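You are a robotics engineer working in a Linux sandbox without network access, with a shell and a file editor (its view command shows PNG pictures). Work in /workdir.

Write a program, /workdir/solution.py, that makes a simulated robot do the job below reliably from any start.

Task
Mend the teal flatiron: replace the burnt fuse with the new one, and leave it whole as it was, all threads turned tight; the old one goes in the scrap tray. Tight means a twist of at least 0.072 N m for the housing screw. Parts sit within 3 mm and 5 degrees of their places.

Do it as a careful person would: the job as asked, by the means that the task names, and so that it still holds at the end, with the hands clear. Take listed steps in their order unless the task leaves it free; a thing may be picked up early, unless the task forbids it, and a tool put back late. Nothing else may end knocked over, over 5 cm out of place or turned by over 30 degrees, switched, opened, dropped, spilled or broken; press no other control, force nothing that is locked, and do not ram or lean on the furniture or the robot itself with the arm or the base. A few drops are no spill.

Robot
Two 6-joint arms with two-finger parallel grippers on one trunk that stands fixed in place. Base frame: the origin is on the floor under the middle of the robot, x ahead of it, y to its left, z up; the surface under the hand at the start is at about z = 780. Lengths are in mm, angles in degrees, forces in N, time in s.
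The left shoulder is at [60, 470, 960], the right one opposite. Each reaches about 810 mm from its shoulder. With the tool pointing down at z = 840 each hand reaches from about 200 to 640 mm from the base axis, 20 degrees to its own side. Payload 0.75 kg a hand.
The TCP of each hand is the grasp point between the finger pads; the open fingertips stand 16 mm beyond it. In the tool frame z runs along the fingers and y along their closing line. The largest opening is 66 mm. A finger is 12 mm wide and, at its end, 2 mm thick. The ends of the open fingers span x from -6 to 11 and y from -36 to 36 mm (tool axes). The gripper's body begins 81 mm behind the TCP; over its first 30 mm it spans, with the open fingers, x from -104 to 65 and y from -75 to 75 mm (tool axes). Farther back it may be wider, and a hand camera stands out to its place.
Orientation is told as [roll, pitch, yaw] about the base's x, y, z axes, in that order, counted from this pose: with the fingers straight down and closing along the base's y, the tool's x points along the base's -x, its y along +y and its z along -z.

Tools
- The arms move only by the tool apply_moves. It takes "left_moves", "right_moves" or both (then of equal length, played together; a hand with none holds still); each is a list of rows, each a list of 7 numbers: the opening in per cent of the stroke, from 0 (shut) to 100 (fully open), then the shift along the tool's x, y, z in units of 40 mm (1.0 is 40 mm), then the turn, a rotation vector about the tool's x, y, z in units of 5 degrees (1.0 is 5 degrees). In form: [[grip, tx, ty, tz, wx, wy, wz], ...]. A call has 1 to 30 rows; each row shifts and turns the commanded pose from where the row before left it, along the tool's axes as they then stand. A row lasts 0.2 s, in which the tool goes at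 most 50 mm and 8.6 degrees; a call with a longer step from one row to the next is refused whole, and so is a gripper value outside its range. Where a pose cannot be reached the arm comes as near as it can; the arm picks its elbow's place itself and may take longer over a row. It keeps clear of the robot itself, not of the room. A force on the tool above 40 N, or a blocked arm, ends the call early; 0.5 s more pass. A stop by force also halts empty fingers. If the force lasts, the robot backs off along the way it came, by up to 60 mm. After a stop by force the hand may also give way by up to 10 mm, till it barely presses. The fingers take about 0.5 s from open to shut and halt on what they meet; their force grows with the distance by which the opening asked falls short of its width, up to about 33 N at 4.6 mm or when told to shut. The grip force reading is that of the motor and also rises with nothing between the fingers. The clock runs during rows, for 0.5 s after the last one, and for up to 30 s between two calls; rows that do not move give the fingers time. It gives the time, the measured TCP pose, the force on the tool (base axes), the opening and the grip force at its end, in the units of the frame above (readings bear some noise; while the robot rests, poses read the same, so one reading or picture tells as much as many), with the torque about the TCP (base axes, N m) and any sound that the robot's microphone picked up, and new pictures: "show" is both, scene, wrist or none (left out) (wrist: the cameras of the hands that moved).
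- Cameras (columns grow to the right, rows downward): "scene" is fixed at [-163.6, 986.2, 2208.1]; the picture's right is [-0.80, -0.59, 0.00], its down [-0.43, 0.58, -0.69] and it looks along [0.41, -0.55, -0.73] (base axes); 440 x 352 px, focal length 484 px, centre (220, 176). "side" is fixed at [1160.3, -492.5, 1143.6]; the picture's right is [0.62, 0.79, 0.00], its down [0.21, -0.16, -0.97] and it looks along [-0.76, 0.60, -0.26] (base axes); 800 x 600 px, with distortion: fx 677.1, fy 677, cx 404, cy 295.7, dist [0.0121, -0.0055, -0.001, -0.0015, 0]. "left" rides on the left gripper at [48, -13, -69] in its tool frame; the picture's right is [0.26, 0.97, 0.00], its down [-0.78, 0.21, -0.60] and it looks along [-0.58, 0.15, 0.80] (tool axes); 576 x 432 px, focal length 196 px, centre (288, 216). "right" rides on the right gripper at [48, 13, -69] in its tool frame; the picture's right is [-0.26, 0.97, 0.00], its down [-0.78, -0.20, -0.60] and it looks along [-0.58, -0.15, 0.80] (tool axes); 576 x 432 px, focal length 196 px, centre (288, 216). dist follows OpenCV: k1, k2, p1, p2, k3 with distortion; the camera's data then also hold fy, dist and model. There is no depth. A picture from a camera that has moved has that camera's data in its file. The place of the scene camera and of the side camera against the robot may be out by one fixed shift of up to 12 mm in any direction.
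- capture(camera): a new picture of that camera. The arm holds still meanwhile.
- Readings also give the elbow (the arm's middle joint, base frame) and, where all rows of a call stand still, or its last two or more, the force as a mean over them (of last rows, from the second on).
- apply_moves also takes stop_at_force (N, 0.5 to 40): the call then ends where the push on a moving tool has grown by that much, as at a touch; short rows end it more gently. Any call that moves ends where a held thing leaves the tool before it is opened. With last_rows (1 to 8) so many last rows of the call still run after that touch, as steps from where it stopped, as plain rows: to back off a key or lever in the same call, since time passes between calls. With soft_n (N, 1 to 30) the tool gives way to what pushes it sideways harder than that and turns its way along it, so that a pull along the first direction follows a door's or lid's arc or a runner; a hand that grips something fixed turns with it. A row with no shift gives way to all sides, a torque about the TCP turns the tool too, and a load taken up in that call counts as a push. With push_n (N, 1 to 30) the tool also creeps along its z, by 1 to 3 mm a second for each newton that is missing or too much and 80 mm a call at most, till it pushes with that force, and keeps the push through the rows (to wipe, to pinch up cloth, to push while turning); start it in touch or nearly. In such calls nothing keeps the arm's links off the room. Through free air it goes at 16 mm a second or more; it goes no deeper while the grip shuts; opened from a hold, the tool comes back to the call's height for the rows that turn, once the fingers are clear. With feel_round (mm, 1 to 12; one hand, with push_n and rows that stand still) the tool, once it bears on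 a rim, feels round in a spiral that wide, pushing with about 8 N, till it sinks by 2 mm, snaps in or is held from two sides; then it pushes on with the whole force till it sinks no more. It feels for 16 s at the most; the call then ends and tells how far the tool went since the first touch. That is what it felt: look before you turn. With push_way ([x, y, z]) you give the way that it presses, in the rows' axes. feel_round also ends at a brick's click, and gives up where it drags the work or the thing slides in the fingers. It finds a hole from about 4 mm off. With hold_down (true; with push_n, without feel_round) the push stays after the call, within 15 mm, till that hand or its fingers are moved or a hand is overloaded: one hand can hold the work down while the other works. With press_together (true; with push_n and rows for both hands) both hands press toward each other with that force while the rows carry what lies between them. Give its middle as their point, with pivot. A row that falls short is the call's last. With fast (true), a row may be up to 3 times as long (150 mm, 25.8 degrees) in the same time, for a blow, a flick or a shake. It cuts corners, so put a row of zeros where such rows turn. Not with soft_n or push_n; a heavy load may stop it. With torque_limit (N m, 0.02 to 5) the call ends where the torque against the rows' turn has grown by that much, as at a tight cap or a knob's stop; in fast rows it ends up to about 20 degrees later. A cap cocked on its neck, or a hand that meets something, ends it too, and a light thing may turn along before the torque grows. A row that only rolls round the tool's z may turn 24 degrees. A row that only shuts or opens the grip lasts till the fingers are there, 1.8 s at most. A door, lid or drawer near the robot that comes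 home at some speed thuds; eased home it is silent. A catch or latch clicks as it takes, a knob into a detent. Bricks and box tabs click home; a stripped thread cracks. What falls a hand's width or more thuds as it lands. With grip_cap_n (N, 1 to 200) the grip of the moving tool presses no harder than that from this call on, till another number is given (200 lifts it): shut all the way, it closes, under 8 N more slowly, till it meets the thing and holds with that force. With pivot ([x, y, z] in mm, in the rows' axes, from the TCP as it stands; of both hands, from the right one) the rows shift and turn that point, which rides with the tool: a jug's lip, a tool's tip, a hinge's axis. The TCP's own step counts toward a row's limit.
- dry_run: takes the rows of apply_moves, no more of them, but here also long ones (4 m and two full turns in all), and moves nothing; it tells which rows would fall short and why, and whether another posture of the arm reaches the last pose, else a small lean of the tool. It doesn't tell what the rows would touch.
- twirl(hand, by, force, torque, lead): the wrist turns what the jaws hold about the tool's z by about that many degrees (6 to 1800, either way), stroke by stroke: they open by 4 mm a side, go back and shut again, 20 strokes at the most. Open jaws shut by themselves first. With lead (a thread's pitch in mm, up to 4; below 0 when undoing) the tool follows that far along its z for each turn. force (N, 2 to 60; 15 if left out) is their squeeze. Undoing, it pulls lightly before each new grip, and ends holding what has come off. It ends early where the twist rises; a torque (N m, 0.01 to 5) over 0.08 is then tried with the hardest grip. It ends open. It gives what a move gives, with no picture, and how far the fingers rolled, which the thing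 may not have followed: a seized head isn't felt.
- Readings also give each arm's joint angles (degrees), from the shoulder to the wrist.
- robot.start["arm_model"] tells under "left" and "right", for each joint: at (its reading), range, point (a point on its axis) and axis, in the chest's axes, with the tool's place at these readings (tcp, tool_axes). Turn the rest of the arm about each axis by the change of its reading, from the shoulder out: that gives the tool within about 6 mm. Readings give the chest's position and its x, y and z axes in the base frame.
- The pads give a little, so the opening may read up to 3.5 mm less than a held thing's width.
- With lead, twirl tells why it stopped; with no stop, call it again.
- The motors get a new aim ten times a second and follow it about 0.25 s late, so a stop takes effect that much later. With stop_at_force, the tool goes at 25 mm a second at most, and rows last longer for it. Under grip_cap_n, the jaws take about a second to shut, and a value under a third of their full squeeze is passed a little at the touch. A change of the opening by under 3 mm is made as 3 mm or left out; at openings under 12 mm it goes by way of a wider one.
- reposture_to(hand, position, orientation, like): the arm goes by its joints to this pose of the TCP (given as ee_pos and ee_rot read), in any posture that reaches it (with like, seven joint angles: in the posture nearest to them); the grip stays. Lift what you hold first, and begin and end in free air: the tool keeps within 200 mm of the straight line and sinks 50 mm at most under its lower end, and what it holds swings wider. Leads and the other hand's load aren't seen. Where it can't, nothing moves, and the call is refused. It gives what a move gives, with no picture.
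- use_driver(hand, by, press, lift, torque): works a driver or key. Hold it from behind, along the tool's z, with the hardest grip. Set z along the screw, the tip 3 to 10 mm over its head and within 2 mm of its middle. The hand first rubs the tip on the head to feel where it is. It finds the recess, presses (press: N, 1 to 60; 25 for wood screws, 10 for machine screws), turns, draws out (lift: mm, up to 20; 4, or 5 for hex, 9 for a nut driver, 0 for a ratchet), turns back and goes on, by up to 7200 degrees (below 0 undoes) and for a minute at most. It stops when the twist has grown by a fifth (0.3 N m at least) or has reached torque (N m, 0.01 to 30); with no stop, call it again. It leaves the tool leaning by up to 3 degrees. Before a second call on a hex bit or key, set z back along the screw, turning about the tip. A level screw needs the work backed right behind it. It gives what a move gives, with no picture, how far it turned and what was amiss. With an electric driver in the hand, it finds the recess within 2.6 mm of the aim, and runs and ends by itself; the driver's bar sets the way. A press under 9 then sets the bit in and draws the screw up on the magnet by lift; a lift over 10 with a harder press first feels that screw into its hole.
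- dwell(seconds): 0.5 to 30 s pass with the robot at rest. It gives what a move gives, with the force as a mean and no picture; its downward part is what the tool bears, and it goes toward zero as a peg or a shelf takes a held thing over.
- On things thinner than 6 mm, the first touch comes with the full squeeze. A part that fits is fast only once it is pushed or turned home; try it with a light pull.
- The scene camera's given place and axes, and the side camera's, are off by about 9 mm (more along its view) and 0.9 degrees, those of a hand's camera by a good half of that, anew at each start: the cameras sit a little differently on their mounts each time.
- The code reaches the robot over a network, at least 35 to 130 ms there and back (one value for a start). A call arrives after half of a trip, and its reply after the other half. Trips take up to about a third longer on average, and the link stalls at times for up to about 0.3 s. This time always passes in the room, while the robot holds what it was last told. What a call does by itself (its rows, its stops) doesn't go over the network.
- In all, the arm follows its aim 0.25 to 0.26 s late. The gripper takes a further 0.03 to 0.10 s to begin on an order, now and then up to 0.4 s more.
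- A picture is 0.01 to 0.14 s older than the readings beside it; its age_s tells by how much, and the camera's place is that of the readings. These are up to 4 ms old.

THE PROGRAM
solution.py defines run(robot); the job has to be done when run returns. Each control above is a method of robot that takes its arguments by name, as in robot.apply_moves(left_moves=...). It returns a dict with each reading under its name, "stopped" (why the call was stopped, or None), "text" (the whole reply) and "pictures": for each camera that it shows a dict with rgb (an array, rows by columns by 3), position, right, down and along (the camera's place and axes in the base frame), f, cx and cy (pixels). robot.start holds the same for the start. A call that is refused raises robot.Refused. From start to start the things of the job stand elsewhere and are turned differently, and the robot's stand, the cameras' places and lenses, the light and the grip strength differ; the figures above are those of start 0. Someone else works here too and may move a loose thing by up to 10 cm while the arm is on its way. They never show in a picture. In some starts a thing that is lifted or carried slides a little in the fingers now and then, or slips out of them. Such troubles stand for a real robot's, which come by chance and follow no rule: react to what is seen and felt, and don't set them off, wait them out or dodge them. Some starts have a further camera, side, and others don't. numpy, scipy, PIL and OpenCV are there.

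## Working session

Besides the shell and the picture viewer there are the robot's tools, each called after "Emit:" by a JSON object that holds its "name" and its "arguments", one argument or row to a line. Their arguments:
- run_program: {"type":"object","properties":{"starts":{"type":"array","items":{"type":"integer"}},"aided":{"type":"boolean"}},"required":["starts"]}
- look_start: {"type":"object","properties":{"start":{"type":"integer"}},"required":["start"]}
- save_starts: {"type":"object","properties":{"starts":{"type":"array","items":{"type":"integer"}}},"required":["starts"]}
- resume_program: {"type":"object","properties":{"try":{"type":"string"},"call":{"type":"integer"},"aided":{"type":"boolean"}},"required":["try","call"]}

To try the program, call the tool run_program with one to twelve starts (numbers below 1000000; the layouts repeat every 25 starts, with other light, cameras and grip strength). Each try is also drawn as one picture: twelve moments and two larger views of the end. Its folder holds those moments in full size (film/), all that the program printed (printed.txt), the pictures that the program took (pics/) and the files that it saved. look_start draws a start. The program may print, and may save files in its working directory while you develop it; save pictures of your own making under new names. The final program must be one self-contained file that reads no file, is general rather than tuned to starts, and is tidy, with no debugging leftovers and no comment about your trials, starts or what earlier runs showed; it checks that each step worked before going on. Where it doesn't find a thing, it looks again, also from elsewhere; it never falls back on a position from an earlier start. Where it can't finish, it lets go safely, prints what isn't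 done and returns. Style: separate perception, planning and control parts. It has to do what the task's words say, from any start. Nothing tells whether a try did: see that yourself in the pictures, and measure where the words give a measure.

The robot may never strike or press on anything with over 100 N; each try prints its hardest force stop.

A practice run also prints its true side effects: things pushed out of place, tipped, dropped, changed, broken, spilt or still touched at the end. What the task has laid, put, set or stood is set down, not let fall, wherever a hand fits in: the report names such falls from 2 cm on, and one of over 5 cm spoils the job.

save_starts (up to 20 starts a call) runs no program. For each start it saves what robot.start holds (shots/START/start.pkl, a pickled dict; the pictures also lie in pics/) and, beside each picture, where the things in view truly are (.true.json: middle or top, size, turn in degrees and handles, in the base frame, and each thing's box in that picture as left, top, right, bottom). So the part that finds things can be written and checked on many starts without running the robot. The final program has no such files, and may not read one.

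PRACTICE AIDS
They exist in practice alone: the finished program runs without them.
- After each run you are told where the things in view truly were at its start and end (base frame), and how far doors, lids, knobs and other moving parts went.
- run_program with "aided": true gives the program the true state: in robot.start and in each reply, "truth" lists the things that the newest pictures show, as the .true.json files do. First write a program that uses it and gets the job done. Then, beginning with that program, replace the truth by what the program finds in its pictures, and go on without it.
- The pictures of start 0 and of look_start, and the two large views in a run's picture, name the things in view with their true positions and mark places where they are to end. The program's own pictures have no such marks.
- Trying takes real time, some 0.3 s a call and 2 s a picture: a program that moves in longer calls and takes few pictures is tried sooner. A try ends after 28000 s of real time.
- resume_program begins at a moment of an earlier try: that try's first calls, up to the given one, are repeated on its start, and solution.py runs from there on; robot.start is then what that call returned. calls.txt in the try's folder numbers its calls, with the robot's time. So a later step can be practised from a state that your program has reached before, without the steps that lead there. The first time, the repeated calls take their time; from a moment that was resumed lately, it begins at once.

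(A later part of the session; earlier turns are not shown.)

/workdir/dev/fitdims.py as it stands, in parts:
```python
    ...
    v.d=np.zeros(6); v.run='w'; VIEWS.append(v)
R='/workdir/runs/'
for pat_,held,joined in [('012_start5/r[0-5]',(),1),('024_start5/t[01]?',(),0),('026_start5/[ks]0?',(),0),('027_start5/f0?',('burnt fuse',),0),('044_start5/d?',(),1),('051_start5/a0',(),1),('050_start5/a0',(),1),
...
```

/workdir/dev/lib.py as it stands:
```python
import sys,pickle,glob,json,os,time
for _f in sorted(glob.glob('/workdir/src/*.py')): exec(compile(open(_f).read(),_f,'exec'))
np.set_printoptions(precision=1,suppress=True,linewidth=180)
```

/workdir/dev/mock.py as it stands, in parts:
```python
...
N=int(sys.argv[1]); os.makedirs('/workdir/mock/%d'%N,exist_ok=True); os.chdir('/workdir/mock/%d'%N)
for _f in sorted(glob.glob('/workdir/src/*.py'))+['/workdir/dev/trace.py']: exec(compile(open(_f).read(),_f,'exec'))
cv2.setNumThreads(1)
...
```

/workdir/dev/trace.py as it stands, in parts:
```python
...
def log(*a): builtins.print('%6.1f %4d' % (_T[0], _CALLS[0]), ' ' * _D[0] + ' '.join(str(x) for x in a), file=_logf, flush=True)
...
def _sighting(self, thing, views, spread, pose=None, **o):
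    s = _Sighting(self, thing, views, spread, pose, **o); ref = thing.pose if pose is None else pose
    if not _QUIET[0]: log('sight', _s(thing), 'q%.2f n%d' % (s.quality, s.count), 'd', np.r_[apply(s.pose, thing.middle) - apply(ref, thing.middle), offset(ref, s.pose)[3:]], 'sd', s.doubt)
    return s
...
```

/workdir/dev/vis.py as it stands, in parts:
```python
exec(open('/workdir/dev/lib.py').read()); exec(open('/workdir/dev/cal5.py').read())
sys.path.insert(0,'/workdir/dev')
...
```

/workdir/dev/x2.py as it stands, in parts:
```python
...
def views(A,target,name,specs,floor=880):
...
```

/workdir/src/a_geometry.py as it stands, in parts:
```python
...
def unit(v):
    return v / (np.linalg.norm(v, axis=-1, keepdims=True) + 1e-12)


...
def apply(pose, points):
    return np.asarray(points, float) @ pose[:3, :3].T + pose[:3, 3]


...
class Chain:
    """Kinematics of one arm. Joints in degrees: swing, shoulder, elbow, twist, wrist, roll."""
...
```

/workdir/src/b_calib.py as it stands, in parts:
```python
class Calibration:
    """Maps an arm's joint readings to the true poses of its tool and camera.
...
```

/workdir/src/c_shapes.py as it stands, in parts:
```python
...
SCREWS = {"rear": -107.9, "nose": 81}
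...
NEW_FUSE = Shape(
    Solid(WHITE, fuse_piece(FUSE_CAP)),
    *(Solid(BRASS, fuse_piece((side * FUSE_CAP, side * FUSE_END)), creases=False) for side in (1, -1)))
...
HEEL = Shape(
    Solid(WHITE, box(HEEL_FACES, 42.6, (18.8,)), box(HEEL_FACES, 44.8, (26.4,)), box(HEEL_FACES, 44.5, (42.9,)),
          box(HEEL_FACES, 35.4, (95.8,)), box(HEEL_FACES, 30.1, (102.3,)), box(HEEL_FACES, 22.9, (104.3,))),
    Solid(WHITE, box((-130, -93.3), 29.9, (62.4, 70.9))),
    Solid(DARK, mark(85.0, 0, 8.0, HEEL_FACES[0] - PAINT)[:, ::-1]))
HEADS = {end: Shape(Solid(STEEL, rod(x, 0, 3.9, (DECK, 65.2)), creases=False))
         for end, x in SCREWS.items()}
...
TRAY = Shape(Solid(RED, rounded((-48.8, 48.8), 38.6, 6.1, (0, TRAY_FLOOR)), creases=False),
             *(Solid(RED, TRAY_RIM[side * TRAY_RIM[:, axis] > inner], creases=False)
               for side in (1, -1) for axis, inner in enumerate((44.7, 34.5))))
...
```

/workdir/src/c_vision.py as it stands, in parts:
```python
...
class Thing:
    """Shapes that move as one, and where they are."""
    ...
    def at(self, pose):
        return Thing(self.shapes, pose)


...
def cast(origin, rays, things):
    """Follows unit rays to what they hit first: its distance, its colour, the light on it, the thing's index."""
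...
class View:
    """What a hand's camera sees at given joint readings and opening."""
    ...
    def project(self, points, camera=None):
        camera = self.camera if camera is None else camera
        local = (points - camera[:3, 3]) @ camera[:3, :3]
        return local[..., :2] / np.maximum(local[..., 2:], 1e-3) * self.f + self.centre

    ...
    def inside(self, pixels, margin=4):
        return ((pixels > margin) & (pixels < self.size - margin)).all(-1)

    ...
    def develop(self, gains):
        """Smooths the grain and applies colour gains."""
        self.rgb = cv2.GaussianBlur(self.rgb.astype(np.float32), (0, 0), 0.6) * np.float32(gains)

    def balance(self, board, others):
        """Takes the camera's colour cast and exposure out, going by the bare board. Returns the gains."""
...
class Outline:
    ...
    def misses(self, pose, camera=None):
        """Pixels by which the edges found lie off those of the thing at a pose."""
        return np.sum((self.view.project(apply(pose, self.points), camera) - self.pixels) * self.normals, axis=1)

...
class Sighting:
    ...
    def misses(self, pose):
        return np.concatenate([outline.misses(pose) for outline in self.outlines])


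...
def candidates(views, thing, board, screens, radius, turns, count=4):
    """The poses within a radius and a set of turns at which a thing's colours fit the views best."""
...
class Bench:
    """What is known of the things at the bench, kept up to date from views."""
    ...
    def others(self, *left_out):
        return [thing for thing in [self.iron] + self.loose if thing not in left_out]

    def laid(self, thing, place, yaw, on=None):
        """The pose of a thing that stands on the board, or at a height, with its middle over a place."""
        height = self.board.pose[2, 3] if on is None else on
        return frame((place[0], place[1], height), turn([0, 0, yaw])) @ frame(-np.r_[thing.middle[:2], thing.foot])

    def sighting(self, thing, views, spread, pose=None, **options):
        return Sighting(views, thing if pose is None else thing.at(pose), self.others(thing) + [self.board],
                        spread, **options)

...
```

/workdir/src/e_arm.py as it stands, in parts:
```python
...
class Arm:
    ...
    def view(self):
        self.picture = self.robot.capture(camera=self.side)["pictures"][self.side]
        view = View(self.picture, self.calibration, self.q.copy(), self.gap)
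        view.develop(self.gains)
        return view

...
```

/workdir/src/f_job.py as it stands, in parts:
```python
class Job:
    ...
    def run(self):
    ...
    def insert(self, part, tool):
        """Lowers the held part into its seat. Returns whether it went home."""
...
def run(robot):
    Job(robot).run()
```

```bash
cd /workdir; cat > dev/rv.py <<'E'
"""load the views of a run: V=load('054_start30'); V[k].bench is the belief just before that view"""
exec(open('/workdir/dev/lib.py').read())
sys.path.insert(0,'/workdir/dev')
def _shape(n): return HEADS[n[6:]] if n.startswith('HEADS.') else globals()[n]
class Views:
    def __init__(s,run):
        s.dir=glob.glob('/workdir/runs/'+run)[0] if not run.startswith('/') else run
        s.model,s.D=pickle.load(open(s.dir+'/views.pkl','rb'))
        s.files=[f for f in sorted(glob.glob(s.dir+'/pics/*.png'),key=lambda f:int(f.split('/')[-1].split('_')[0])) if not f.split('/')[-1].startswith('000')] or sorted(glob.glob(s.dir+'/v*.png'))
    def __len__(s): return len(s.D)
    def __getitem__(s,k):
        d=s.D[k]; c=Calibration(Chain(s.model[d['side']],np.array([0,0,960.])),d['mount']); c.values=d['values']
        raw=cv2.imread(s.files[k])[...,::-1].copy(); v=View(dict(d['pic'],rgb=raw),c,d['q'],d['gap']); v.develop(d['gains']); v.raw=raw; v.name='%s v%d'%(s.dir.split('start')[-1],k); v.d=d; v.truth=d['truth']
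        B=v.bench=Bench(Thing([_shape(n) for n in d['iron'][0]],d['iron'][1],'iron')); B.board.pose=d['board']; B.loose=[Thing([_shape(n) for n in sh],p,nm) for nm,sh,p in d['loose']]
        v.balance(B.board,B.others()); return v
    def true(s,k,name): return [t for t in s.D[k]['truth'] if name in t['name']]
load=Views
def draw(view,outlines=(),s=2,crop=None,gam=.8,label='',r=.8):
    im=cv2.resize(np.clip(view.rgb,0,255).astype(np.uint8),None,fx=s,fy=s,interpolation=cv2.INTER_CUBIC); im=(255*(im/255.)**gam).astype(np.uint8)
    for o,P in outlines:
        for a,w,e in zip(view.project(apply(P,o.points)),o.weights,o.misses(P)):
            if abs(a).max()<3000: cv2.circle(im,(int((a[0]*s-.5)*8),int((a[1]*s-.5)*8)),int(8*r),(0,255,0) if w>.3 and abs(e)<1.2 else (255,0,255),-1,cv2.LINE_AA,3)
    if crop is not None: im=im[int(crop[1]*s):int(crop[3]*s),int(crop[0]*s):int(crop[2]*s)].copy()
    cv2.putText(im,view.name+' '+label,(3,12),0,.45,(255,255,0),1,cv2.LINE_AA); return im
def show(v,thing=None,spread=Bench.LYING,**k):
    thing=thing or v.bench.iron; S=v.bench.sighting(thing,[v],spread)
    return draw(v,[(S.outlines[0],S.pose)],label='q%.2f n%d'%(S.quality,S.count),**k)
def around(v,p,w=60,h=45):
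    u=np.clip(v.project(np.array(p,float)),(w,h),v.size-(w,h)).astype(int); return (u[0]-w,u[1]-h,u[0]+w,u[1]+h)
def sheet(ims,cols=2,out='/workdir/v/m.png'):
    h=max(i.shape[0] for i in ims); w=max(i.shape[1] for i in ims); ims=[np.pad(i,((0,h-i.shape[0]),(0,w-i.shape[1]),(0,0))) for i in ims]; ims+=[ims[0]*0]*(-len(ims)%cols)
    cv2.imwrite(out,np.vstack([np.hstack(ims[i:i+cols]) for i in range(0,len(ims),cols)])[...,::-1])
E
awk '/== undo the nose/{f=1} f' runs/054_start30/log.txt | head -14 | cut -c1-170; awk '/== undo the nose/{f=1} f' runs/054_start26/log.txt | grep -e VIEW -e sight | head -24 | cut -c1-170
```

```text
 600.6  307 == undo the nose screw wall 840
 600.6  307 >stand_over nose
 600.6  307  <stance stance(left nose lean 6 to 0 sw 18) 
 606.6  308   <travel right [ 309.  -493.3 1080.6] e[-1.   0.2  0.6 -0.1  0.1 -0. ] F[ 3.4 -0.5  1.8] tz -0.010 gap 14.4 
 611.3  309   <travel left [353.3 220.7 908.8] e[ 2.7  1.4 -2.7  0.2 -0.3  0.3] F[ 0.2 -0.3  1.5] tz -0.007 gap 22.3 
 611.3  310   VIEW 41 left 
 611.3  310   sight iron q0.59 n247 d [-0.3 -1.   0.2 -0.3  0.2 -0.4] sd [0.3 0.2 0.4 0.2 0.2 0.2]
 611.3  310  <locate iron [351.4 130.7 854.2] [350.6 138.  787.5] y90.5 t0.8 
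 613.9  313  VIEW 42 left 
 613.9  313  sight iron q0.53 n222 d [-0.7  0.5  0.5  0.  -0.1 -0.7] sd [0.2 0.3 0.3 0.2 0.2 0.2]
 615.7  314  ** Mishap the iron is not where it was
 615.7  314 == undo the nose screw wall 854
 615.7  314 >stand_over nose
 615.7  314  <stance stance(left nose lean 6 to 0 sw 18) 
 564.4  264   VIEW 42 left 
 564.4  264   sight iron q0.58 n250 d [-0.4  0.2  0.6 -0.2  0.1 -0.1] sd [0.2 0.2 0.3 0.2 0.2 0.2]
 566.7  267  VIEW 43 left 
 566.7  267  sight iron q0.56 n212 d [-0.1  0.5  0.3  0.1 -0.2 -0.4] sd [0.2 0.3 0.2 0.2 0.1 0.2]
 597.9  294  VIEW 44 left screw [406, -119, 855] y-25.0 t0| screw [404, 70, 851] y-178.0 t0| needle [405, 43, 841] y90.0 t0| soleplate [405, -25, 822] y90.0 t0
 597.9  294  sight iron q0.61 n154 d [-0.3 -2.7  0.2 -0.  -0.1 -1.2] sd [0.2 0.3 0.4 0.2 0.2 0.2]
 656.4  329  VIEW 45 left screw [405, -121, 855] y-26.0 t0| screw [405, 68, 851] y-165.0 t0| needle [405, 41, 841] y90.0 t0| soleplate [405, -27, 822] y90.0 t0
 656.4  329  sight iron q0.56 n170 d [-0.3 -1.   0.1 -0.  -0.1 -0.5] sd [0.2 0.3 0.4 0.2 0.2 0.2]
 673.7  340   VIEW 46 left screw [404, -122, 855] y-26.0 t0| screw [406, 67, 852] y-75.0 t0| needle [406, 40, 841] y89.0 t0| soleplate [405, -29, 822] y89.0 t0
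 673.7  340   sight iron q0.62 n227 d [ 1.1 -1.5 -0.6 -0.2  0.3  0.7] sd [0.3 0.2 0.3 0.2 0.2 0.2]
 676.0  343  VIEW 47 left 
 676.0  343  sight iron q0.51 n203 d [ 0.6 -0.1  0.2 -0.   0.1  0.1] sd [0.2 0.3 0.2 0.2 0.1 0.2]
 679.4  346   VIEW 48 left 
 679.4  346   sight iron q0.63 n226 d [ 0.1 -0.1 -0.2 -0.1  0.2  0.1] sd [0.2 0.2 0.3 0.2 0.2 0.2]
 681.9  349  VIEW 49 left 
 681.9  349  sight iron q0.51 n218 d [ 0.4  0.5  0.2  0.1  0.1 -0. ] sd [0.2 0.2 0.2 0.2 0.1 0.2]
 685.2  352   VIEW 50 left 
 685.2  352   sight iron q0.63 n221 d [-0.1  0.1 -0.1 -0.   0.1 -0.1] sd [0.3 0.2 0.3 0.2 0.2 0.2]
 687.5  355  VIEW 51 left 
 687.5  355  sight iron q0.51 n203 d [ 0.3 -0.5  0.1  0.   0.   0.2] sd [0.2 0.3 0.2 0.2 0.1 0.2]
 690.8  358   VIEW 52 left 
 690.8  358   sight iron q0.63 n230 d [ 0.2 -0.2  0.  -0.   0.   0.1] sd [0.2 0.2 0.3 0.2 0.2 0.2]
 693.1  361  VIEW 53 left 
 693.1  361  sight iron q0.52 n215 d [0.3 0.4 0.  0.1 0.  0. ] sd [0.2 0.2 0.2 0.2 0.1 0.2]
```

```bash
cd /workdir; cat > /tmp/a.py <<'E'
exec(open('/workdir/dev/rv.py').read())
A=load('054_start30'); B=load('054_start26')
sheet([show(v,s=1.4) for v in (A[41],A[42],B[44],B[47])])
E
python3 /tmp/a.py
```

```text
(no output)
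```

View /workdir/v/m.png

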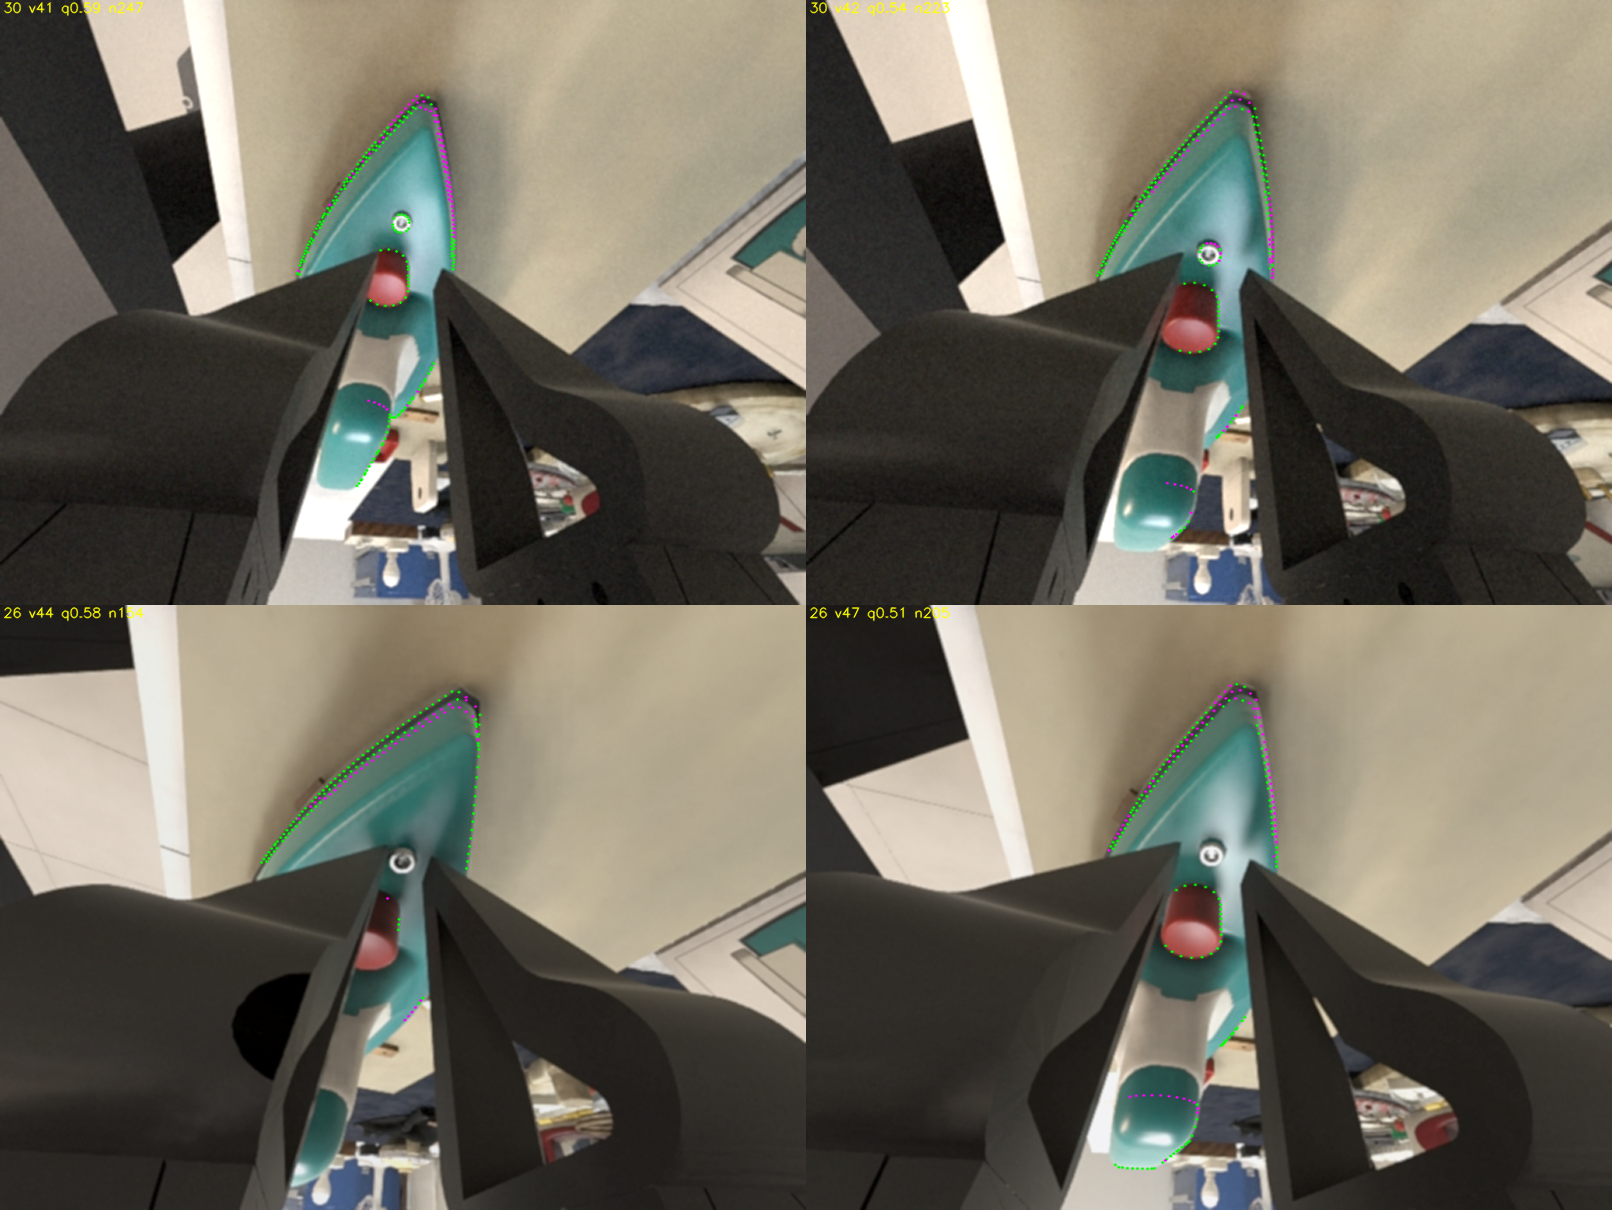

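```bash
cd /workdir; f(){ grep -v -e '<settle' -e '<sink' -e '<travel' -e '<grip' | sed -e 's/\[[0-9. -]*\] e\[/e[/; s/needle[^|]*|//; s/  */ /g; s/ sd .*//; s/<strokes \(\[[^]]*\]\) \[[0-9. -]*\]/S\1/; s/<shift \[[^]]*\]\] \[[0-9. -]*\]/sh/; s/soleplate/sp/; s/ t0//g' | cut -c1-130; }; awk '/== undo the rear/{f=1} f' runs/054_start26/log.txt | f | sed -n '1,28p;48,66p'; echo; awk '/== undo the nose/{f=1} f' runs/054_start26/log.txt | f | sed -n '8,42p'
```

```text
 201.7 87 == undo the rear screw wall 198
 201.7 87 >stand_over rear
 201.7 87 <stance stance(right rear lean 16 to 180 sw 22.5) 
 204.4 89 VIEW 28 right 
 204.4 89 sight iron q0.67 n322 d [-0.2 -0.8 -0.2 -0. 0.1 -0.6]
 204.4 89 <locate iron [403.5 -26.2 854.8] [403.4 -18.4 788.1] y89.2.2 
 206.7 92 VIEW 29 right 
 206.7 92 sight iron q0.61 n296 d [-0.4 0.1 -0. 0.1 0. 0.2]
 206.7 92 >wrench stance(right rear lean 16 to 180 sw 22.5) -1 4
 212.0 97 <ready e[-0.1 0. 0.4 -0. -0.1 0.1] F[-1. -1.2 1. ] tz 0.049 gap 22.4 
 212.7 98 <shift [[0,0,-1.50],0] [ 401.6 -126.2 869.2] F[ 0.1 -0.6 2.5] tz -0.008 gap 22.4 
 213.4 99 <shift [[0,0,-1.50],0] [ 401.7 -126.1 868.7] F[ 0.4 -0.2 2.8] tz -0.001 gap 22.4 
 214.2 100 <shift [[0,0,-1.50],0] [ 401.6 -126.3 868.4] F[-2. -3.3 5.2] tz 0.021 gap 22.4 
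 219.2 101 S[2,-24,14] F[-1.8 -1.8 7.8] tz 0.099 gap 7.6 
 224.1 105 <ready e[ 0.2 0.3 0.3 -0.1 -0. -0. ] F[-2.7 -1.9 0.7] tz -0.008 gap 14.5 
 224.9 106 <shift [[0,0,-1.50],0] [ 402.1 -126. 869. ] F[-2.1 -1.7 1.3] tz -0.023 gap 14.5 
 225.6 107 <shift [[0,0,-1.50],0] [ 402. -126. 868.3] F[-2.4 -2.7 2.3] tz -0.027 gap 14.5 
 226.3 108 <shift [[0,0,-1.50],0] [ 402.4 -125.6 868.3] F[-2.5 -2.6 5. ] tz 0.018 gap 14.9 
 230.9 109 S[2,-24,14] F[-2.7 -3.5 10. ] tz 0.047 gap 7.6 
 233.1 111 VIEW 30 right screw [405, -125, 850] y163.0| screw [404, 64, 850] y90.0| sp [405, -31, 822] y90.0
 233.1 111 sight iron q0.58 n267 d [ 1. 0.6 0. 0. -0. 0.6]
 239.0 117 <ready e[ 0. 0.1 -0.3 -0.7 0.5 0.1] F[ 3.1 2.7 -0.6] tz -0.036 gap 13.5 
 239.7 118 <shift [[0,0,-1.50],0] [ 403.9 -125.8 868. ] F[ 2.9 3.8 -0.2] tz -0.023 gap 13.5 
 240.5 119 <shift [[0,0,-1.50],0] [ 403.8 -125.7 868.2] F[4.3 3.5 0. ] tz -0.017 gap 13.5 
 241.2 120 <shift [[0,0,-1.50],0] [ 403.5 -125.5 868.3] F[ 1.9 1.3 -0.9] tz -0.022 gap 13.5 
 242.0 121 <shift [[0,0,-1.50],0] [ 403.3 -125.5 868.5] F[ 1.8 2.3 -1.3] tz 0.004 gap 13.5 
 246.9 122 S[2,-24,14] F[0.4 0.3 1.7] tz 0.068 gap 7.9 
 253.6 129 <ready e[ 0.2 -0.3 0.5 0. 0.1 0.1] F[ 4.5 2.4 -1.4] tz -0.002 gap 13.9 
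 327.0 178 S[3,-45.00,14] F[-0.8 -2.2 4.7] tz 0.023 gap 7.6 
 335.1 179 S[3,-45.00,14] F[-2.5 -1.3 0.5] tz 0.006 gap 7.3 
 342.7 180 S[3,-45.00,14] F[-1.8 0.1 0.9] tz 0.020 gap 7.3 
 343.9 182 VIEW 34 right screw [403, -120, 852] y82.0| screw [405, 69, 850] y89.0| sp [404, -26, 822] y89.0
 343.9 182 sight iron q0.59 n272 d [0.6 1.9 0.1 0. 0. 0.1]
 346.9 185 <ready e[ 0.4 0.1 0.2 -0.1 0.4 -0.1] F[-2.2 -2. 0.9] tz -0.033 gap 14.5 
 355.2 187 S[3,-45.00,14] F[ 0.1 -0.3 5.4] tz -0.001 gap 7.3 
 362.8 188 S[3,-45.00,14] F[-0.6 -1.2 3.4] tz 0.038 gap 7.3 
 369.7 189 S[3,-45.00,14] F[-4.3 -1.7 0.8] tz 0.052 gap 7.6 
 370.6 191 VIEW 35 right screw [403, -118, 853] y110.0| screw [405, 71, 850] y89.0| sp [404, -25, 822] y89.0
 370.6 191 sight iron q0.62 n265 d [-0.7 2. -0.1 -0.1 0. 0.3]
 378.5 199 <ready e[-0. 1.2 -0.3 -0. 0.4 -0.1] F[0.4 0. 0.9] tz -0.009 gap 13.9 
 386.8 201 S[3,-45.00,14] F[-1.7 -1.4 0.8] tz 0.069 gap 7.6 
 394.9 202 S[3,-45.00,14] F[-1.3 -1.7 0.5] tz 0.020 gap 7.9 
 402.7 203 S[3,-45.00,14] F[-1.6 -2.4 0.4] tz 0.097 gap 7.9 
 403.6 205 VIEW 36 right screw [404, -118, 854] y109.0| screw [404, 71, 850] y90.0| sp [404, -24, 822] y90.0
 403.6 205 sight iron q0.56 n266 d [ 0.5 0.1 -0.1 0. 0. 0.3]
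 406.6 208 <ready e[ 0.3 0. -0.6 -0.4 0.3 0.2] F[-1.6 -0.7 0.6] tz 0.025 gap 13.9 
 414.9 210 S[3,-45.00,14] F[-2.4 -2.3 0.9] tz 0.057 gap 7.9 

 566.7 267 sight iron q0.56 n212 d [-0.1 0.5 0.3 0.1 -0.2 -0.4]
 566.7 267 >wrench stance(left nose lean 6 to 0 sw 18) -1 4
 575.6 276 <ready e[-0.2 -0.1 -0.3 -0.2 -0.1 0. ] F[-1.3 1.6 -0.2] tz -0.040 gap 21.4 
 576.4 277 <shift [[0,0,-1.50],0] [404.1 68.2 868.6] F[-3.3 3.2 0.6] tz -0.020 gap 21.4 
 577.1 278 <shift [[0,0,-1.50],0] [404.2 68.4 867.1] F[-4.4 3.5 0.7] tz -0.026 gap 21.4 
 577.9 279 <shift [[0,0,-1.50],0] [404.3 68.3 867.1] F[-3.4 3.1 2. ] tz -0.033 gap 21.4 
 578.6 280 <shift [[0,0,-1.50],0] [404.4 68.2 867. ] F[-2.2 4.1 3.8] tz -0.012 gap 21.4 
 583.2 281 S[2,-24,14] F[-0.9 0.7 1.4] tz 0.054 gap 7.9 
 588.9 287 <ready e[-0.3 -0. -0.3 0.4 0.2 0.1] F[ 0.3 0.2 -1.1] tz -0.031 gap 13.9 
 589.6 288 <shift [[0,0,-1.50],0] [404.3 68. 869.2] F[ 0.2 -0.6 -1.2] tz -0.046 gap 13.9 
 590.4 289 <shift [[0,0,-1.50],0] [405.1 67.3 869.4] F[ 1.1 -1.4 -0.3] tz -0.028 gap 13.9 
 591.1 290 <shift [[0,0,-1.50],0] [405.8 66.9 869.7] F[ 1.7 -3.4 1. ] tz -0.051 gap 13.9 
 591.9 291 <shift [[0,0,-1.50],0] [406.6 67.2 869.7] F[ 1.6 -1.3 -1.1] tz -0.029 gap 13.9 
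 597.0 292 S[2,-24,14] F[ 0.6 -2.2 0.5] tz 0.027 gap 7.6 
 597.9 294 VIEW 44 left screw [406, -119, 855] y-25.0| screw [404, 70, 851] y-178.0| sp [405, -25, 822] y90.0
 597.9 294 sight iron q0.61 n154 d [-0.3 -2.7 0.2 -0. -0.1 -1.2]
 602.9 299 <ready e[ 0. 0.2 -0.5 0.1 0.1 -0.1] F[-0.7 1.5 0. ] tz 0.008 gap 13.5 
 603.6 300 <shift [[0,0,-1.50],0] [405.3 65.4 868.6] F[-0.4 1.1 0.6] tz -0.001 gap 13.5 
 604.4 301 <shift [[0,0,-1.50],0] [405.2 65.6 868.2] F[0.6 0.6 1.2] tz -0.024 gap 13.5 
 605.1 302 <shift [[0,0,-1.50],0] [405.1 65.5 868. ] F[0.5 0. 1.7] tz 0.037 gap 13.5 
 605.9 303 <shift [[0,0,-1.50],0] [405.5 64.8 867.7] F[ 0.7 -2. 1.6] tz 0.015 gap 13.5 
 610.4 304 S[2,-24,14] F[-1.3 0.5 2.4] tz 0.030 gap 7.9 
 618.0 312 <ready e[ 0.9 -0.1 0.7 -0.6 -0.4 0.2] F[-1.5 2.1 -0.5] tz 0.004 gap 13.9 
 618.7 313 <shift [[0,0,-1.50],0] [406. 66. 867.2] F[-3.9 4.9 -0.3] tz 0.035 gap 13.9 
 619.5 314 <shift [[0,0,-1.50],0] [405.9 66. 867. ] F[-4.4 5.5 0.8] tz 0.014 gap 13.9 
 620.2 315 <shift [[0,0,-1.50],0] [406.1 65.9 866.9] F[-2.9 4.4 3.6] tz -0.031 gap 13.9 
 624.6 316 S[2,-24,14] F[-2. 2.6 1.5] tz 0.019 gap 7.9 
 625.8 317 >spin stance(left nose lean 6 to 0 sw 18) -1 8.00 0.00
 631.5 323 <ready e[-0.8 0.7 -0.5 0.5 0.7 0.1] F[-0.1 -0.2 -1. ] tz -0.029 gap 13.9 
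 640.2 325 S[3,-36,14] F[ 2.2 -0.5 1.1] tz 0.012 gap 7.9 
 647.9 326 S[3,-36,14] F[ 1.3 -0.5 -1.2] tz 0.013 gap 7.9 
 655.5 327 S[3,-36,14] F[ 0.9 -1.4 1.5] tz 0.018 gap 7.9 
 656.4 329 VIEW 45 left screw [405, -121, 855] y-26.0| screw [405, 68, 851] y-165.0| sp [405, -27, 822] y90.0
 656.4 329 sight iron q0.56 n170 d [-0.3 -1. 0.1 -0. -0.1 -0.5]
 662.3 335 <ready e[-0.2 0.5 0.1 0.2 0.2 -0.2] F[ 2.2 -1.9 -1.2] tz 0.013 gap 13.9 
```

```bash
cd /workdir; cat > dev/sl.sh <<'E'
#!/bin/bash
# compact screw log: sl.sh run from-pattern
awk "/$2/{f=1} f" /workdir/runs/$1/log.txt | grep -v -e '<settle' -e '<sink' -e '<travel' -e '<grip' -e '<shift' | sed -e 's/\[[0-9. -]*\] e\[/e[/; s/needle[^|]*|//; s/  */ /g; s/ sd .*//; s/<strokes \(\[[^]]*\]\) \[[0-9. -]*\]/S\1/; s/soleplate/sp/; s/ t0\b//g; s/\.0\b//g; s/^ *[0-9.]* //' | cut -c1-${3:-110}
E
chmod +x dev/sl.sh; dev/sl.sh 054_start42 '== undo the rear' | sed -n '1,75p'; dev/sl.sh 054_start42 '== undo the rear' | grep -o 'screw \[45., [0-9][0-9], 8[0-9]*\] y[-0-9]*' | tr '\n' ' ' | sed 's/screw//g'
```

```text
116 == undo the rear screw wall 272
116 >stand_over rear
116 <stance stance(right rear lean 20 to 180 sw 21) 
118 VIEW 42 right screw [454, 25, 850] y90
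118 sight iron q0.77 n328 d [-0.3 -0.4 -0.1 0.2 0. 0.2]
118 <locate iron [456.7 122.7 853.5] [456.6 130.8 786.9] y89.8.2 
121 VIEW 43 right 
121 sight iron q0.71 n294 d [-0.2 0.1 0.2 0. 0.1 0. ]
121 >wrench stance(right rear lean 20 to 180 sw 21) -1 4
127 <ready e[ 0.4 0.1 -0.6 0.3 -0.2 -0.1] F[-3.3 -3.2 -0.7] tz -0.022 gap 22.3 
130 S[2,-24,14] F[-5.6 -3.9 2.3] tz 0.100 gap 7.4 
140 <ready e[ 1.8 0.7 3.2 0.7 -0.4 -0.1] F[5.3 5.9 0.3] tz -0.016 gap 14.4 
145 S[2,-24,14] F[-2.5 -2.3 -1.9] tz -0.001 gap 0 
152 <ready e[-0.3 -0.2 -0.8 0.2 -0.6 0.1] F[2.2 0.7 4.1] tz -0.001 gap 14 
153 S[2,-24,14] F[-0.3 -1. 6. ] tz -0.020 gap 7.4 
155 VIEW 44 right screw [453, 26, 850] y171| sp [454, 119, 822] y89
155 sight iron q0.69 n267 d [-0.4 0.6 -0.1 -0. 0. -0.4]
162 <ready e[-0.5 -0. 0.7 -0.3 0.2 -0.3] F[-0.6 0.7 -2.8] tz -0.068 gap 14.4 
167 S[2,-24,14] F[2.3 2.9 0.1] tz 0.003 gap 0 
169 VIEW 45 right screw [452, 26, 851] y-161
169 sight iron q0.72 n268 d [-0.2 0.3 0. 0. 0. -0.3]
174 <ready e[-0.3 0.2 -0.6 0.2 0. 0.1] F[-4.8 -4.3 0.5] tz 0.021 gap 14 
177 S[2,-24,14] F[-1.5 -3.2 4. ] tz 0.022 gap 7.6 
180 <ready e[-0.4 -0. 0.5 -0.1 -0.1 0.1] F[-4.1 -4.4 -0.4] tz 0.021 gap 14.6 
185 S[2,-24,14] F[-4.5 -5.2 4.5] tz 0.045 gap 7.7 
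186 >spin stance(right rear lean 20 to 180 sw 21) -1 8.00 0.00
193 <ready e[ 0. 1.4 -0.4 0.5 -0.1 0.2] F[ 4. 5.1 -0.4] tz -0.007 gap 13.9 
195 S[3,-42.00,14] F[-1.4 -1.2 -0.1] tz -0.025 gap 0 
197 VIEW 46 right screw [452, 25, 851] y-54| heel rest [481, -227, 836] y90
197 sight iron q0.69 n268 d [-0. -0.8 0. -0. 0. 0. ]
202 <ready e[ 0.1 -0.2 -0.1 -0.2 -0.3 -0. ] F[-4.3 -4.9 0.7] tz 0.021 gap 14 
204 S[3,-42.00,14] F[1.6 1.5 0.7] tz -0.021 gap 0 
206 VIEW 47 right screw [452, 26, 851] y-25| needle [455, 188, 841] y89
206 sight iron q0.69 n263 d [ 0.4 0.4 -0. -0. 0. -0.1]
212 <ready e[ 1.5 1.2 2.6 0.6 -0.4 -0.2] F[-6.2 -4.8 -0.2] tz 0.037 gap 14 
214 S[3,-42.00,14] F[-2.1 -2.3 0.2] tz -0.008 gap 0 
216 VIEW 48 right screw [452, 26, 851] y76
216 sight iron q0.71 n267 d [-0. 0.2 -0. -0. 0. -0. ]
223 <ready e[ 2.1 1.1 2.8 0.3 -0.5 -0.3] F[-3.3 -5.6 2.4] tz 0.008 gap 13.9 
225 !! [] stopped in row 7 (right hand): the held thing left the tool; the commanded pose is now the measured 
225 S[3,-42.00,14] F[-0.8 -0.5 0.4] tz -0.008 gap 0 
226 ** Mishap stopped in row 7 (right hand): the held thing left the tool; the commanded pose is now the measu
226 == undo the rear screw wall 555
226 >stand_over rear
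226 <stance stance(right rear lean 20 to 180 sw 21) 
228 VIEW 49 right screw [454, 26, 851] y129| sp [455, 120, 822] y89
228 sight iron q0.73 n308 d [ 0.5 0.5 -0. 0.1 -0.1 0.4]
228 <locate iron [456.7 124.1 853.5] [456.6 132.2 786.9] y89.4.3 
231 VIEW 50 right 
231 sight iron q0.67 n277 d [-0.1 0.3 0.2 0. -0. -0. ]
231 >wrench stance(right rear lean 20 to 180 sw 21) -1 4
233 <ready e[-0.1 -0.2 -0.7 -0.4 0.2 0. ] F[-4.2 -5.8 0. ] tz 0.011 gap 22 
236 S[2,-24,14] F[-3.8 -4. 3.9] tz 0.081 gap 7.4 
238 <ready e[ 0.1 -0.3 0.5 -0.5 -0.1 0.2] F[ 2.8 3. -1.4] tz -0.012 gap 14.4 
243 S[2,-24,14] F[-0.6 -1.5 -1.3] tz -0.031 gap 0 
250 <ready e[ 0.4 0.6 -0.1 0.4 0.5 0.1] F[-2.2 -2.2 0.4] tz -0.022 gap 14 
254 S[2,-24,14] F[-0.8 0.3 10.3] tz 0.090 gap 7.7 
256 VIEW 51 right screw [455, 25, 851] y-95| sp [455, 118, 822] y90
256 sight iron q0.69 n274 d [ 0.7 -1.7 -0. -0.1 0. 0.6]
262 <ready e[ 0.3 -0.3 -0.7 -0.2 0.4 0.3] F[6.3 6.6 0.3] tz -0.044 gap 13.9 
267 S[2,-24,14] F[-1.7 -2.8 -0.3] tz 0.031 gap 6.7 
272 <ready e[-0.3 -0.3 -0.8 -0.3 0.4 0.2] F[ 0.8 1.7 -1.3] tz -0.008 gap 13.7 
277 S[2,-24,14] F[3.6 4.4 2.3] tz 0.024 gap 7.6 
278 >spin stance(right rear lean 20 to 180 sw 21) -1 8.00 0.00
282 <ready e[-0.4 -0.4 -0.4 -0.2 0.2 0.1] F[0.7 1. 1.3] tz -0.005 gap 14.6 
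284 S[3,-42.00,14] F[-0.1 0.9 2.4] tz 0.035 gap 7.4 
285 S[3,-42.00,14] F[ 1.5 -0.2 3.4] tz 0.034 gap 7.4 
286 S[3,-42.00,14] F[1. 2. 7.4] tz 0.002 gap 5.4 
288 VIEW 52 right screw [455, 27, 852] y-39| sp [455, 120, 822] y90
288 sight iron q0.69 n265 d [ 0.1 1.6 -0.1 0. 0. -0.1]
292 <ready e[-0.1 0.4 0.5 -0.2 0.3 0.3] F[1.4 2.2 0.5] tz -0.029 gap 14.2 
294 S[3,-42.00,14] F[1.4 0.6 0.8] tz -0.016 gap 0 
296 VIEW 53 right screw [453, 28, 853] y92| sp [455, 121, 822] y89
296 sight iron q0.72 n267 d [-0.6 1.2 -0. 0. 0. -0.7]
303 <ready e[-0.3 -1. -0.6 -0.3 0.1 -0. ] F[3.5 3.2 0.1] tz 0.016 gap 14 
 [454, 25, 850] y90  [453, 26, 850] y171  [452, 26, 851] y-161  [452, 25, 851] y-54  [452, 26, 851] y-25  [452, 26, 851] y76  [454, 26, 851] y129  [455, 25, 851] y-95  [455, 27, 852] y-39  [453, 28, 853] y92  [453, 29, 853] y-114  [452, 29, 853] y95  [452, 30, 854] y31  [453, 31, 855] y-117  [452, 31, 855] y89  [452, 32, 855] y-94  [452, 31, 855] y-92  [453, 31, 855] y137  [452, 32, 855] y157  [453, 32, 855] y77  [453, 32, 855] y82  [452, 28, 855] y-129 
```

```bash
cd /workdir; for n in 33 37 42; do awk '/search new fuse/{f=1} f' runs/054_start$n/log.txt | grep -e VIEW -e cands -e seek | sed 's/  */ /g; s/^ *[0-9.]* [0-9]* //; s/| .*//' | head -9 | cut -c1-120; echo; done
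cat > /tmp/a.py <<'E'
exec(open('/workdir/dev/rv.py').read())
ims=[]
for n,p,ks in((33,(420,8,793),(20,21,22,23)),(37,(316,73,793),(20,21,22,23)),(42,(443,-46,793),(20,21,22,23))):
    A=load('054_start%d'%n)
    for k in ks: v=A[k]; ims.append(draw(v,s=2.5,crop=around(v,p)))
for n,ks,e in((26,(29,30,34,47),0),(42,(43,44,45,46),0)):
    A=load('054_start%d'%n)
    for k in ks: v=A[k]; ims.append(draw(v,s=7.5,gam=1.2,crop=around(v,apply(v.bench.iron.pose,(SCREWS['nose' if k==47 else 'rear'],0,65)),20,15)))
sheet(ims,4)
E
python3 /tmp/a.py
```

```text
VIEW 21 right scrap tray [553, -156, 804] y-23.0 t0
cands ['0.27 [400. 73.]', '0.27 [400. 73.]', '0.27 [400. 61.]', '0.27 [400. 61.]']
VIEW 22 left 
seek new fuse False
VIEW 23 left 
seek new fuse False
VIEW 24 left 
cands ['0.24 [ 288. -246.]', '0.24 [ 288. -246.]', '0.24 [ 288. -288.]', '0.24 [ 288. -288.]']
VIEW 25 right 

VIEW 22 right scrap tray [465, -190, 804] y-90.0 t0
cands ['0.27 [310. 40.]', '0.27 [310. 40.]', '0.27 [310. 16.]', '0.27 [310. 16.]']
VIEW 23 left 
seek new fuse False
VIEW 24 left 
seek new fuse False
VIEW 25 right 
cands ['0.30 [311. -37.]', '0.30 [311. -37.]', '0.28 [308. -28.]', '0.28 [308. -28.]']
VIEW 26 right 

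VIEW 20 right scrap tray [538, -161, 805] y-31.0 t0
cands ['0.27 [347. 73.]', '0.27 [347. 73.]', '0.27 [347. -8.]', '0.27 [347. -8.]']
VIEW 21 left 
seek new fuse False
VIEW 22 left 
seek new fuse False
VIEW 23 left 
cands ['0.22 [353. -36.]', '0.22 [353. -36.]', '0.21 [347. -51.]', '0.21 [347. -51.]']
VIEW 24 right 
```

View /workdir/v/m.png

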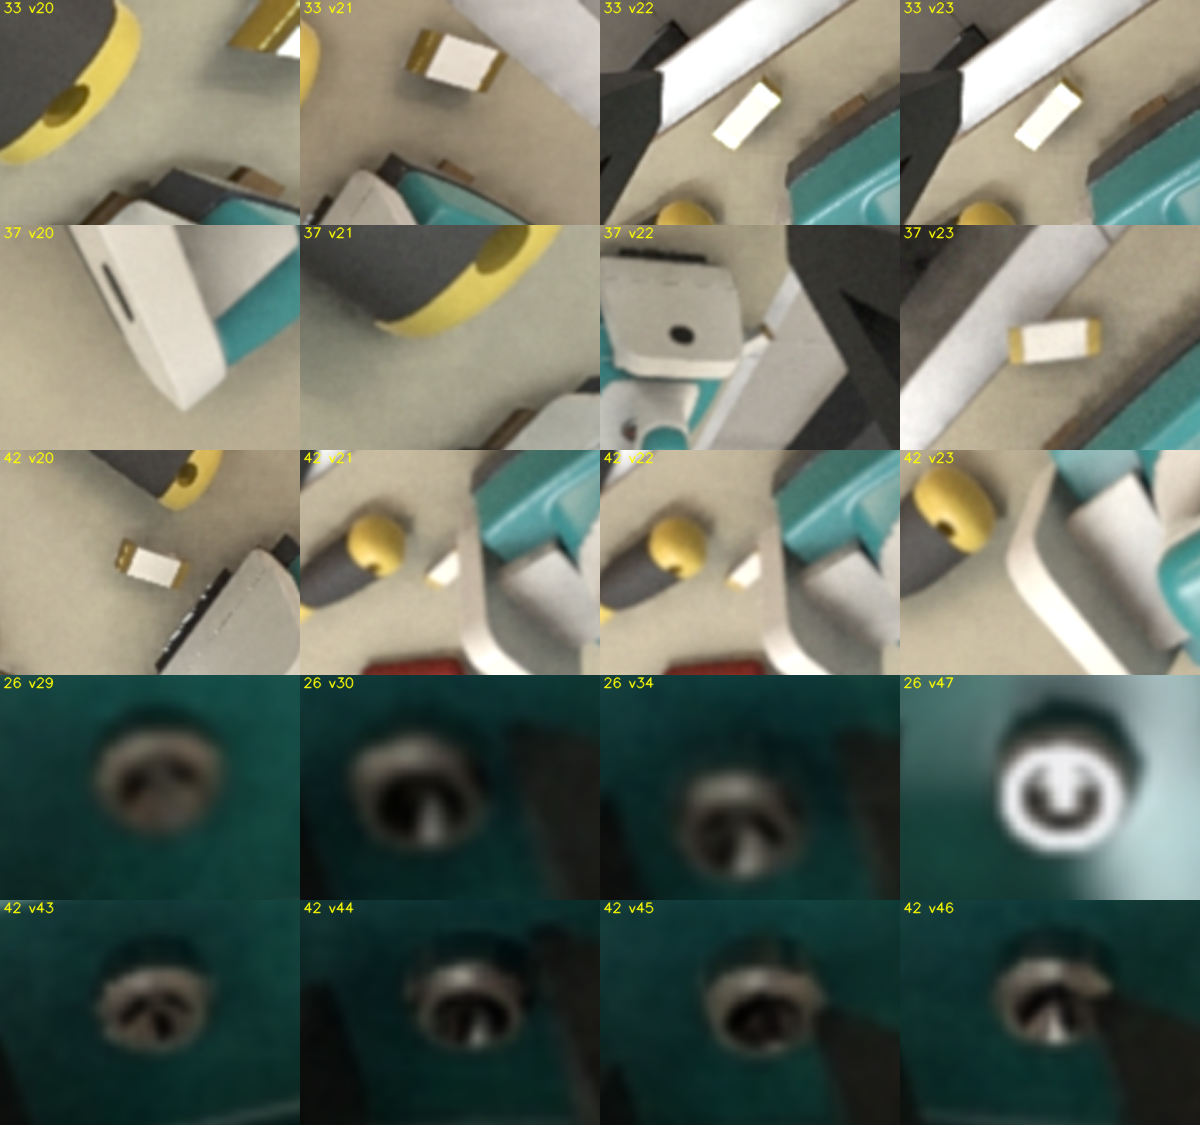

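```bash
cd /workdir; cat > dev/b_cand.py <<'E'
exec(open('/workdir/dev/rv.py').read())
import re
def cases(runs,name,shape,maxd=420,each=6):
    for r in runs:
        A=load(r); k0=next(k for k,d in enumerate(A.D) if k>15 and np.array_equal(d['values'],[e for e in A.D if e['side']==d['side']][-1]['values']))
        sk=next(t for d in A.D for t in d['truth'] if t['name']=='black skirt'); off=np.r_[A.D[k0]['iron'][1][:2,3]-sk['centre'][:2],0]; n=0; last=None
        for k in range(k0,len(A)):
            t=[t for t in A.D[k]['truth'] if t['name']==name and 'centre' in t]
            if not t or A.D[k]['held']: continue
            if name!='new fuse' and name!='scrap tray' and not any(nm in name for nm,_,_ in A.D[k]['loose']): continue
            v=A[k]; p=np.array(t[0]['centre'])+off
            if np.linalg.norm(p-v.eye)>maxd or not v.inside(v.project(p),20) or (last is not None and np.linalg.norm(last-v.eye)<15): continue
            th=Thing([shape],np.eye(4),name); v.bench.loose=[x for x in v.bench.loose if x.name not in name]; th.pose=v.bench.laid(th,p,t[0]['yaw'])
            if (cast(v.eye,unit(apply(th.pose,th.corners)-v.eye),v.bench.others()+v.fingers)[3]>=0).mean()>.3: continue
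            last=v.eye; yield v,th; n+=1
            if n==each: break
if __name__=='__main__':
  runs=sorted(x.split('/')[-1] for x in glob.glob('/workdir/runs/'+sys.argv[1]))
  for name,shape,turns in(('new fuse',NEW_FUSE,range(0,180,12)),('scrap tray',TRAY,range(0,180,12)),('white heel rest',HEEL,range(0,360,12))):
    out=[]
    for v,th in cases(runs,name,shape,each=4):
        g=th.at(v.bench.laid(th,th.place+(-61,47,0),0)); f=candidates([v],g,v.bench.board,v.bench.others(),150,turns,4)
        good=[np.linalg.norm((apply(p,th.middle)-th.place)[:2])<10 for s,p in f]
        s=v.bench.sighting(th,[v],Bench.LYING)
        out.append('%s d%.0f %.2f/%.2f q%.2f'%(v.name,np.linalg.norm(th.place-v.eye),max([s for (s,p),g in zip(f,good) if g]+[0]),max([s for (s,p),g in zip(f,good) if not g]+[0]),s.quality))
    print(name,' | '.join(out))
E
time python3 dev/b_cand.py '054*'
```

```text
new fuse 25 v18 d250 0.27/0.24 q0.81 | 25 v21 d235 0.32/0.00 q0.85 | 25 v23 d274 0.00/0.24 q0.75 | 25 v27 d188 0.29/0.29 q0.84 | 26 v19 d332 0.30/0.00 q0.85 | 26 v22 d310 0.30/0.23 q0.82 | 26 v28 d235 0.28/0.26 q0.81 | 26 v29 d216 0.26/0.25 q0.84 | 30 v18 d312 0.26/0.00 q0.89 | 30 v21 d229 0.25/0.17 q0.87 | 30 v22 d379 0.27/0.26 q0.76 | 30 v23 d315 0.24/0.24 q0.76 | 33 v19 d326 0.28/0.21 q0.84 | 33 v22 d249 0.00/0.25 q0.50 | 33 v25 d357 0.26/0.17 q0.77 | 33 v30 d412 0.00/0.24 q0.68 | 37 v23 d234 0.00/0.23 q0.86 | 37 v26 d261 0.25/0.23 q0.84 | 37 v28 d309 0.00/0.25 q0.84 | 37 v34 d257 0.00/0.27 q0.74 | 42 v18 d315 0.27/0.23 q0.78 | 42 v19 d244 0.26/0.00 q0.80 | 42 v20 d316 0.00/0.26 q0.87 | 42 v24 d268 0.00/0.24 q0.84
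scrap tray 25 v18 d280 0.17/0.18 q0.66 | 25 v19 d199 0.25/0.22 q0.77 | 25 v20 d281 0.17/0.19 q0.55 | 25 v21 d235 0.00/0.14 q0.69 | 26 v19 d330 0.19/0.19 q0.83 | 26 v20 d197 0.25/0.00 q0.75 | 26 v21 d333 0.20/0.19 q0.86 | 26 v23 d365 0.31/0.00 q0.89 | 30 v18 d321 0.22/0.23 q0.73 | 30 v19 d188 0.27/0.24 q0.85 | 30 v20 d321 0.23/0.23 q0.66 | 30 v22 d357 0.22/0.24 q0.92 | 33 v19 d294 0.23/0.22 q0.79 | 33 v20 d201 0.28/0.25 q0.92 | 33 v21 d295 0.25/0.25 q0.74 | 33 v22 d392 0.21/0.19 q0.88 | 37 v20 d331 0.00/0.20 q0.87 | 37 v21 d186 0.23/0.21 q0.71 | 37 v23 d397 0.20/0.19 q0.87 | 37 v25 d293 0.38/0.32 q0.65 | 42 v18 d317 0.19/0.24 q0.88 | 42 v19 d208 0.27/0.25 q0.86 | 42 v20 d318 0.00/0.28 q0.91 | 42 v21 d418 0.25/0.20 q0.78
white heel rest 25 v26 d161 0.00/0.34 q0.73 | 25 v46 d358 0.00/0.23 q0.86 | 26 v27 d156 0.00/0.28 q0.87 | 30 v26 d153 0.00/0.25 q0.91 | 42 v41 d155 0.30/0.26 q0.78
real	1m4.735s
user	1m8.915s
sys	0m2.575s
```

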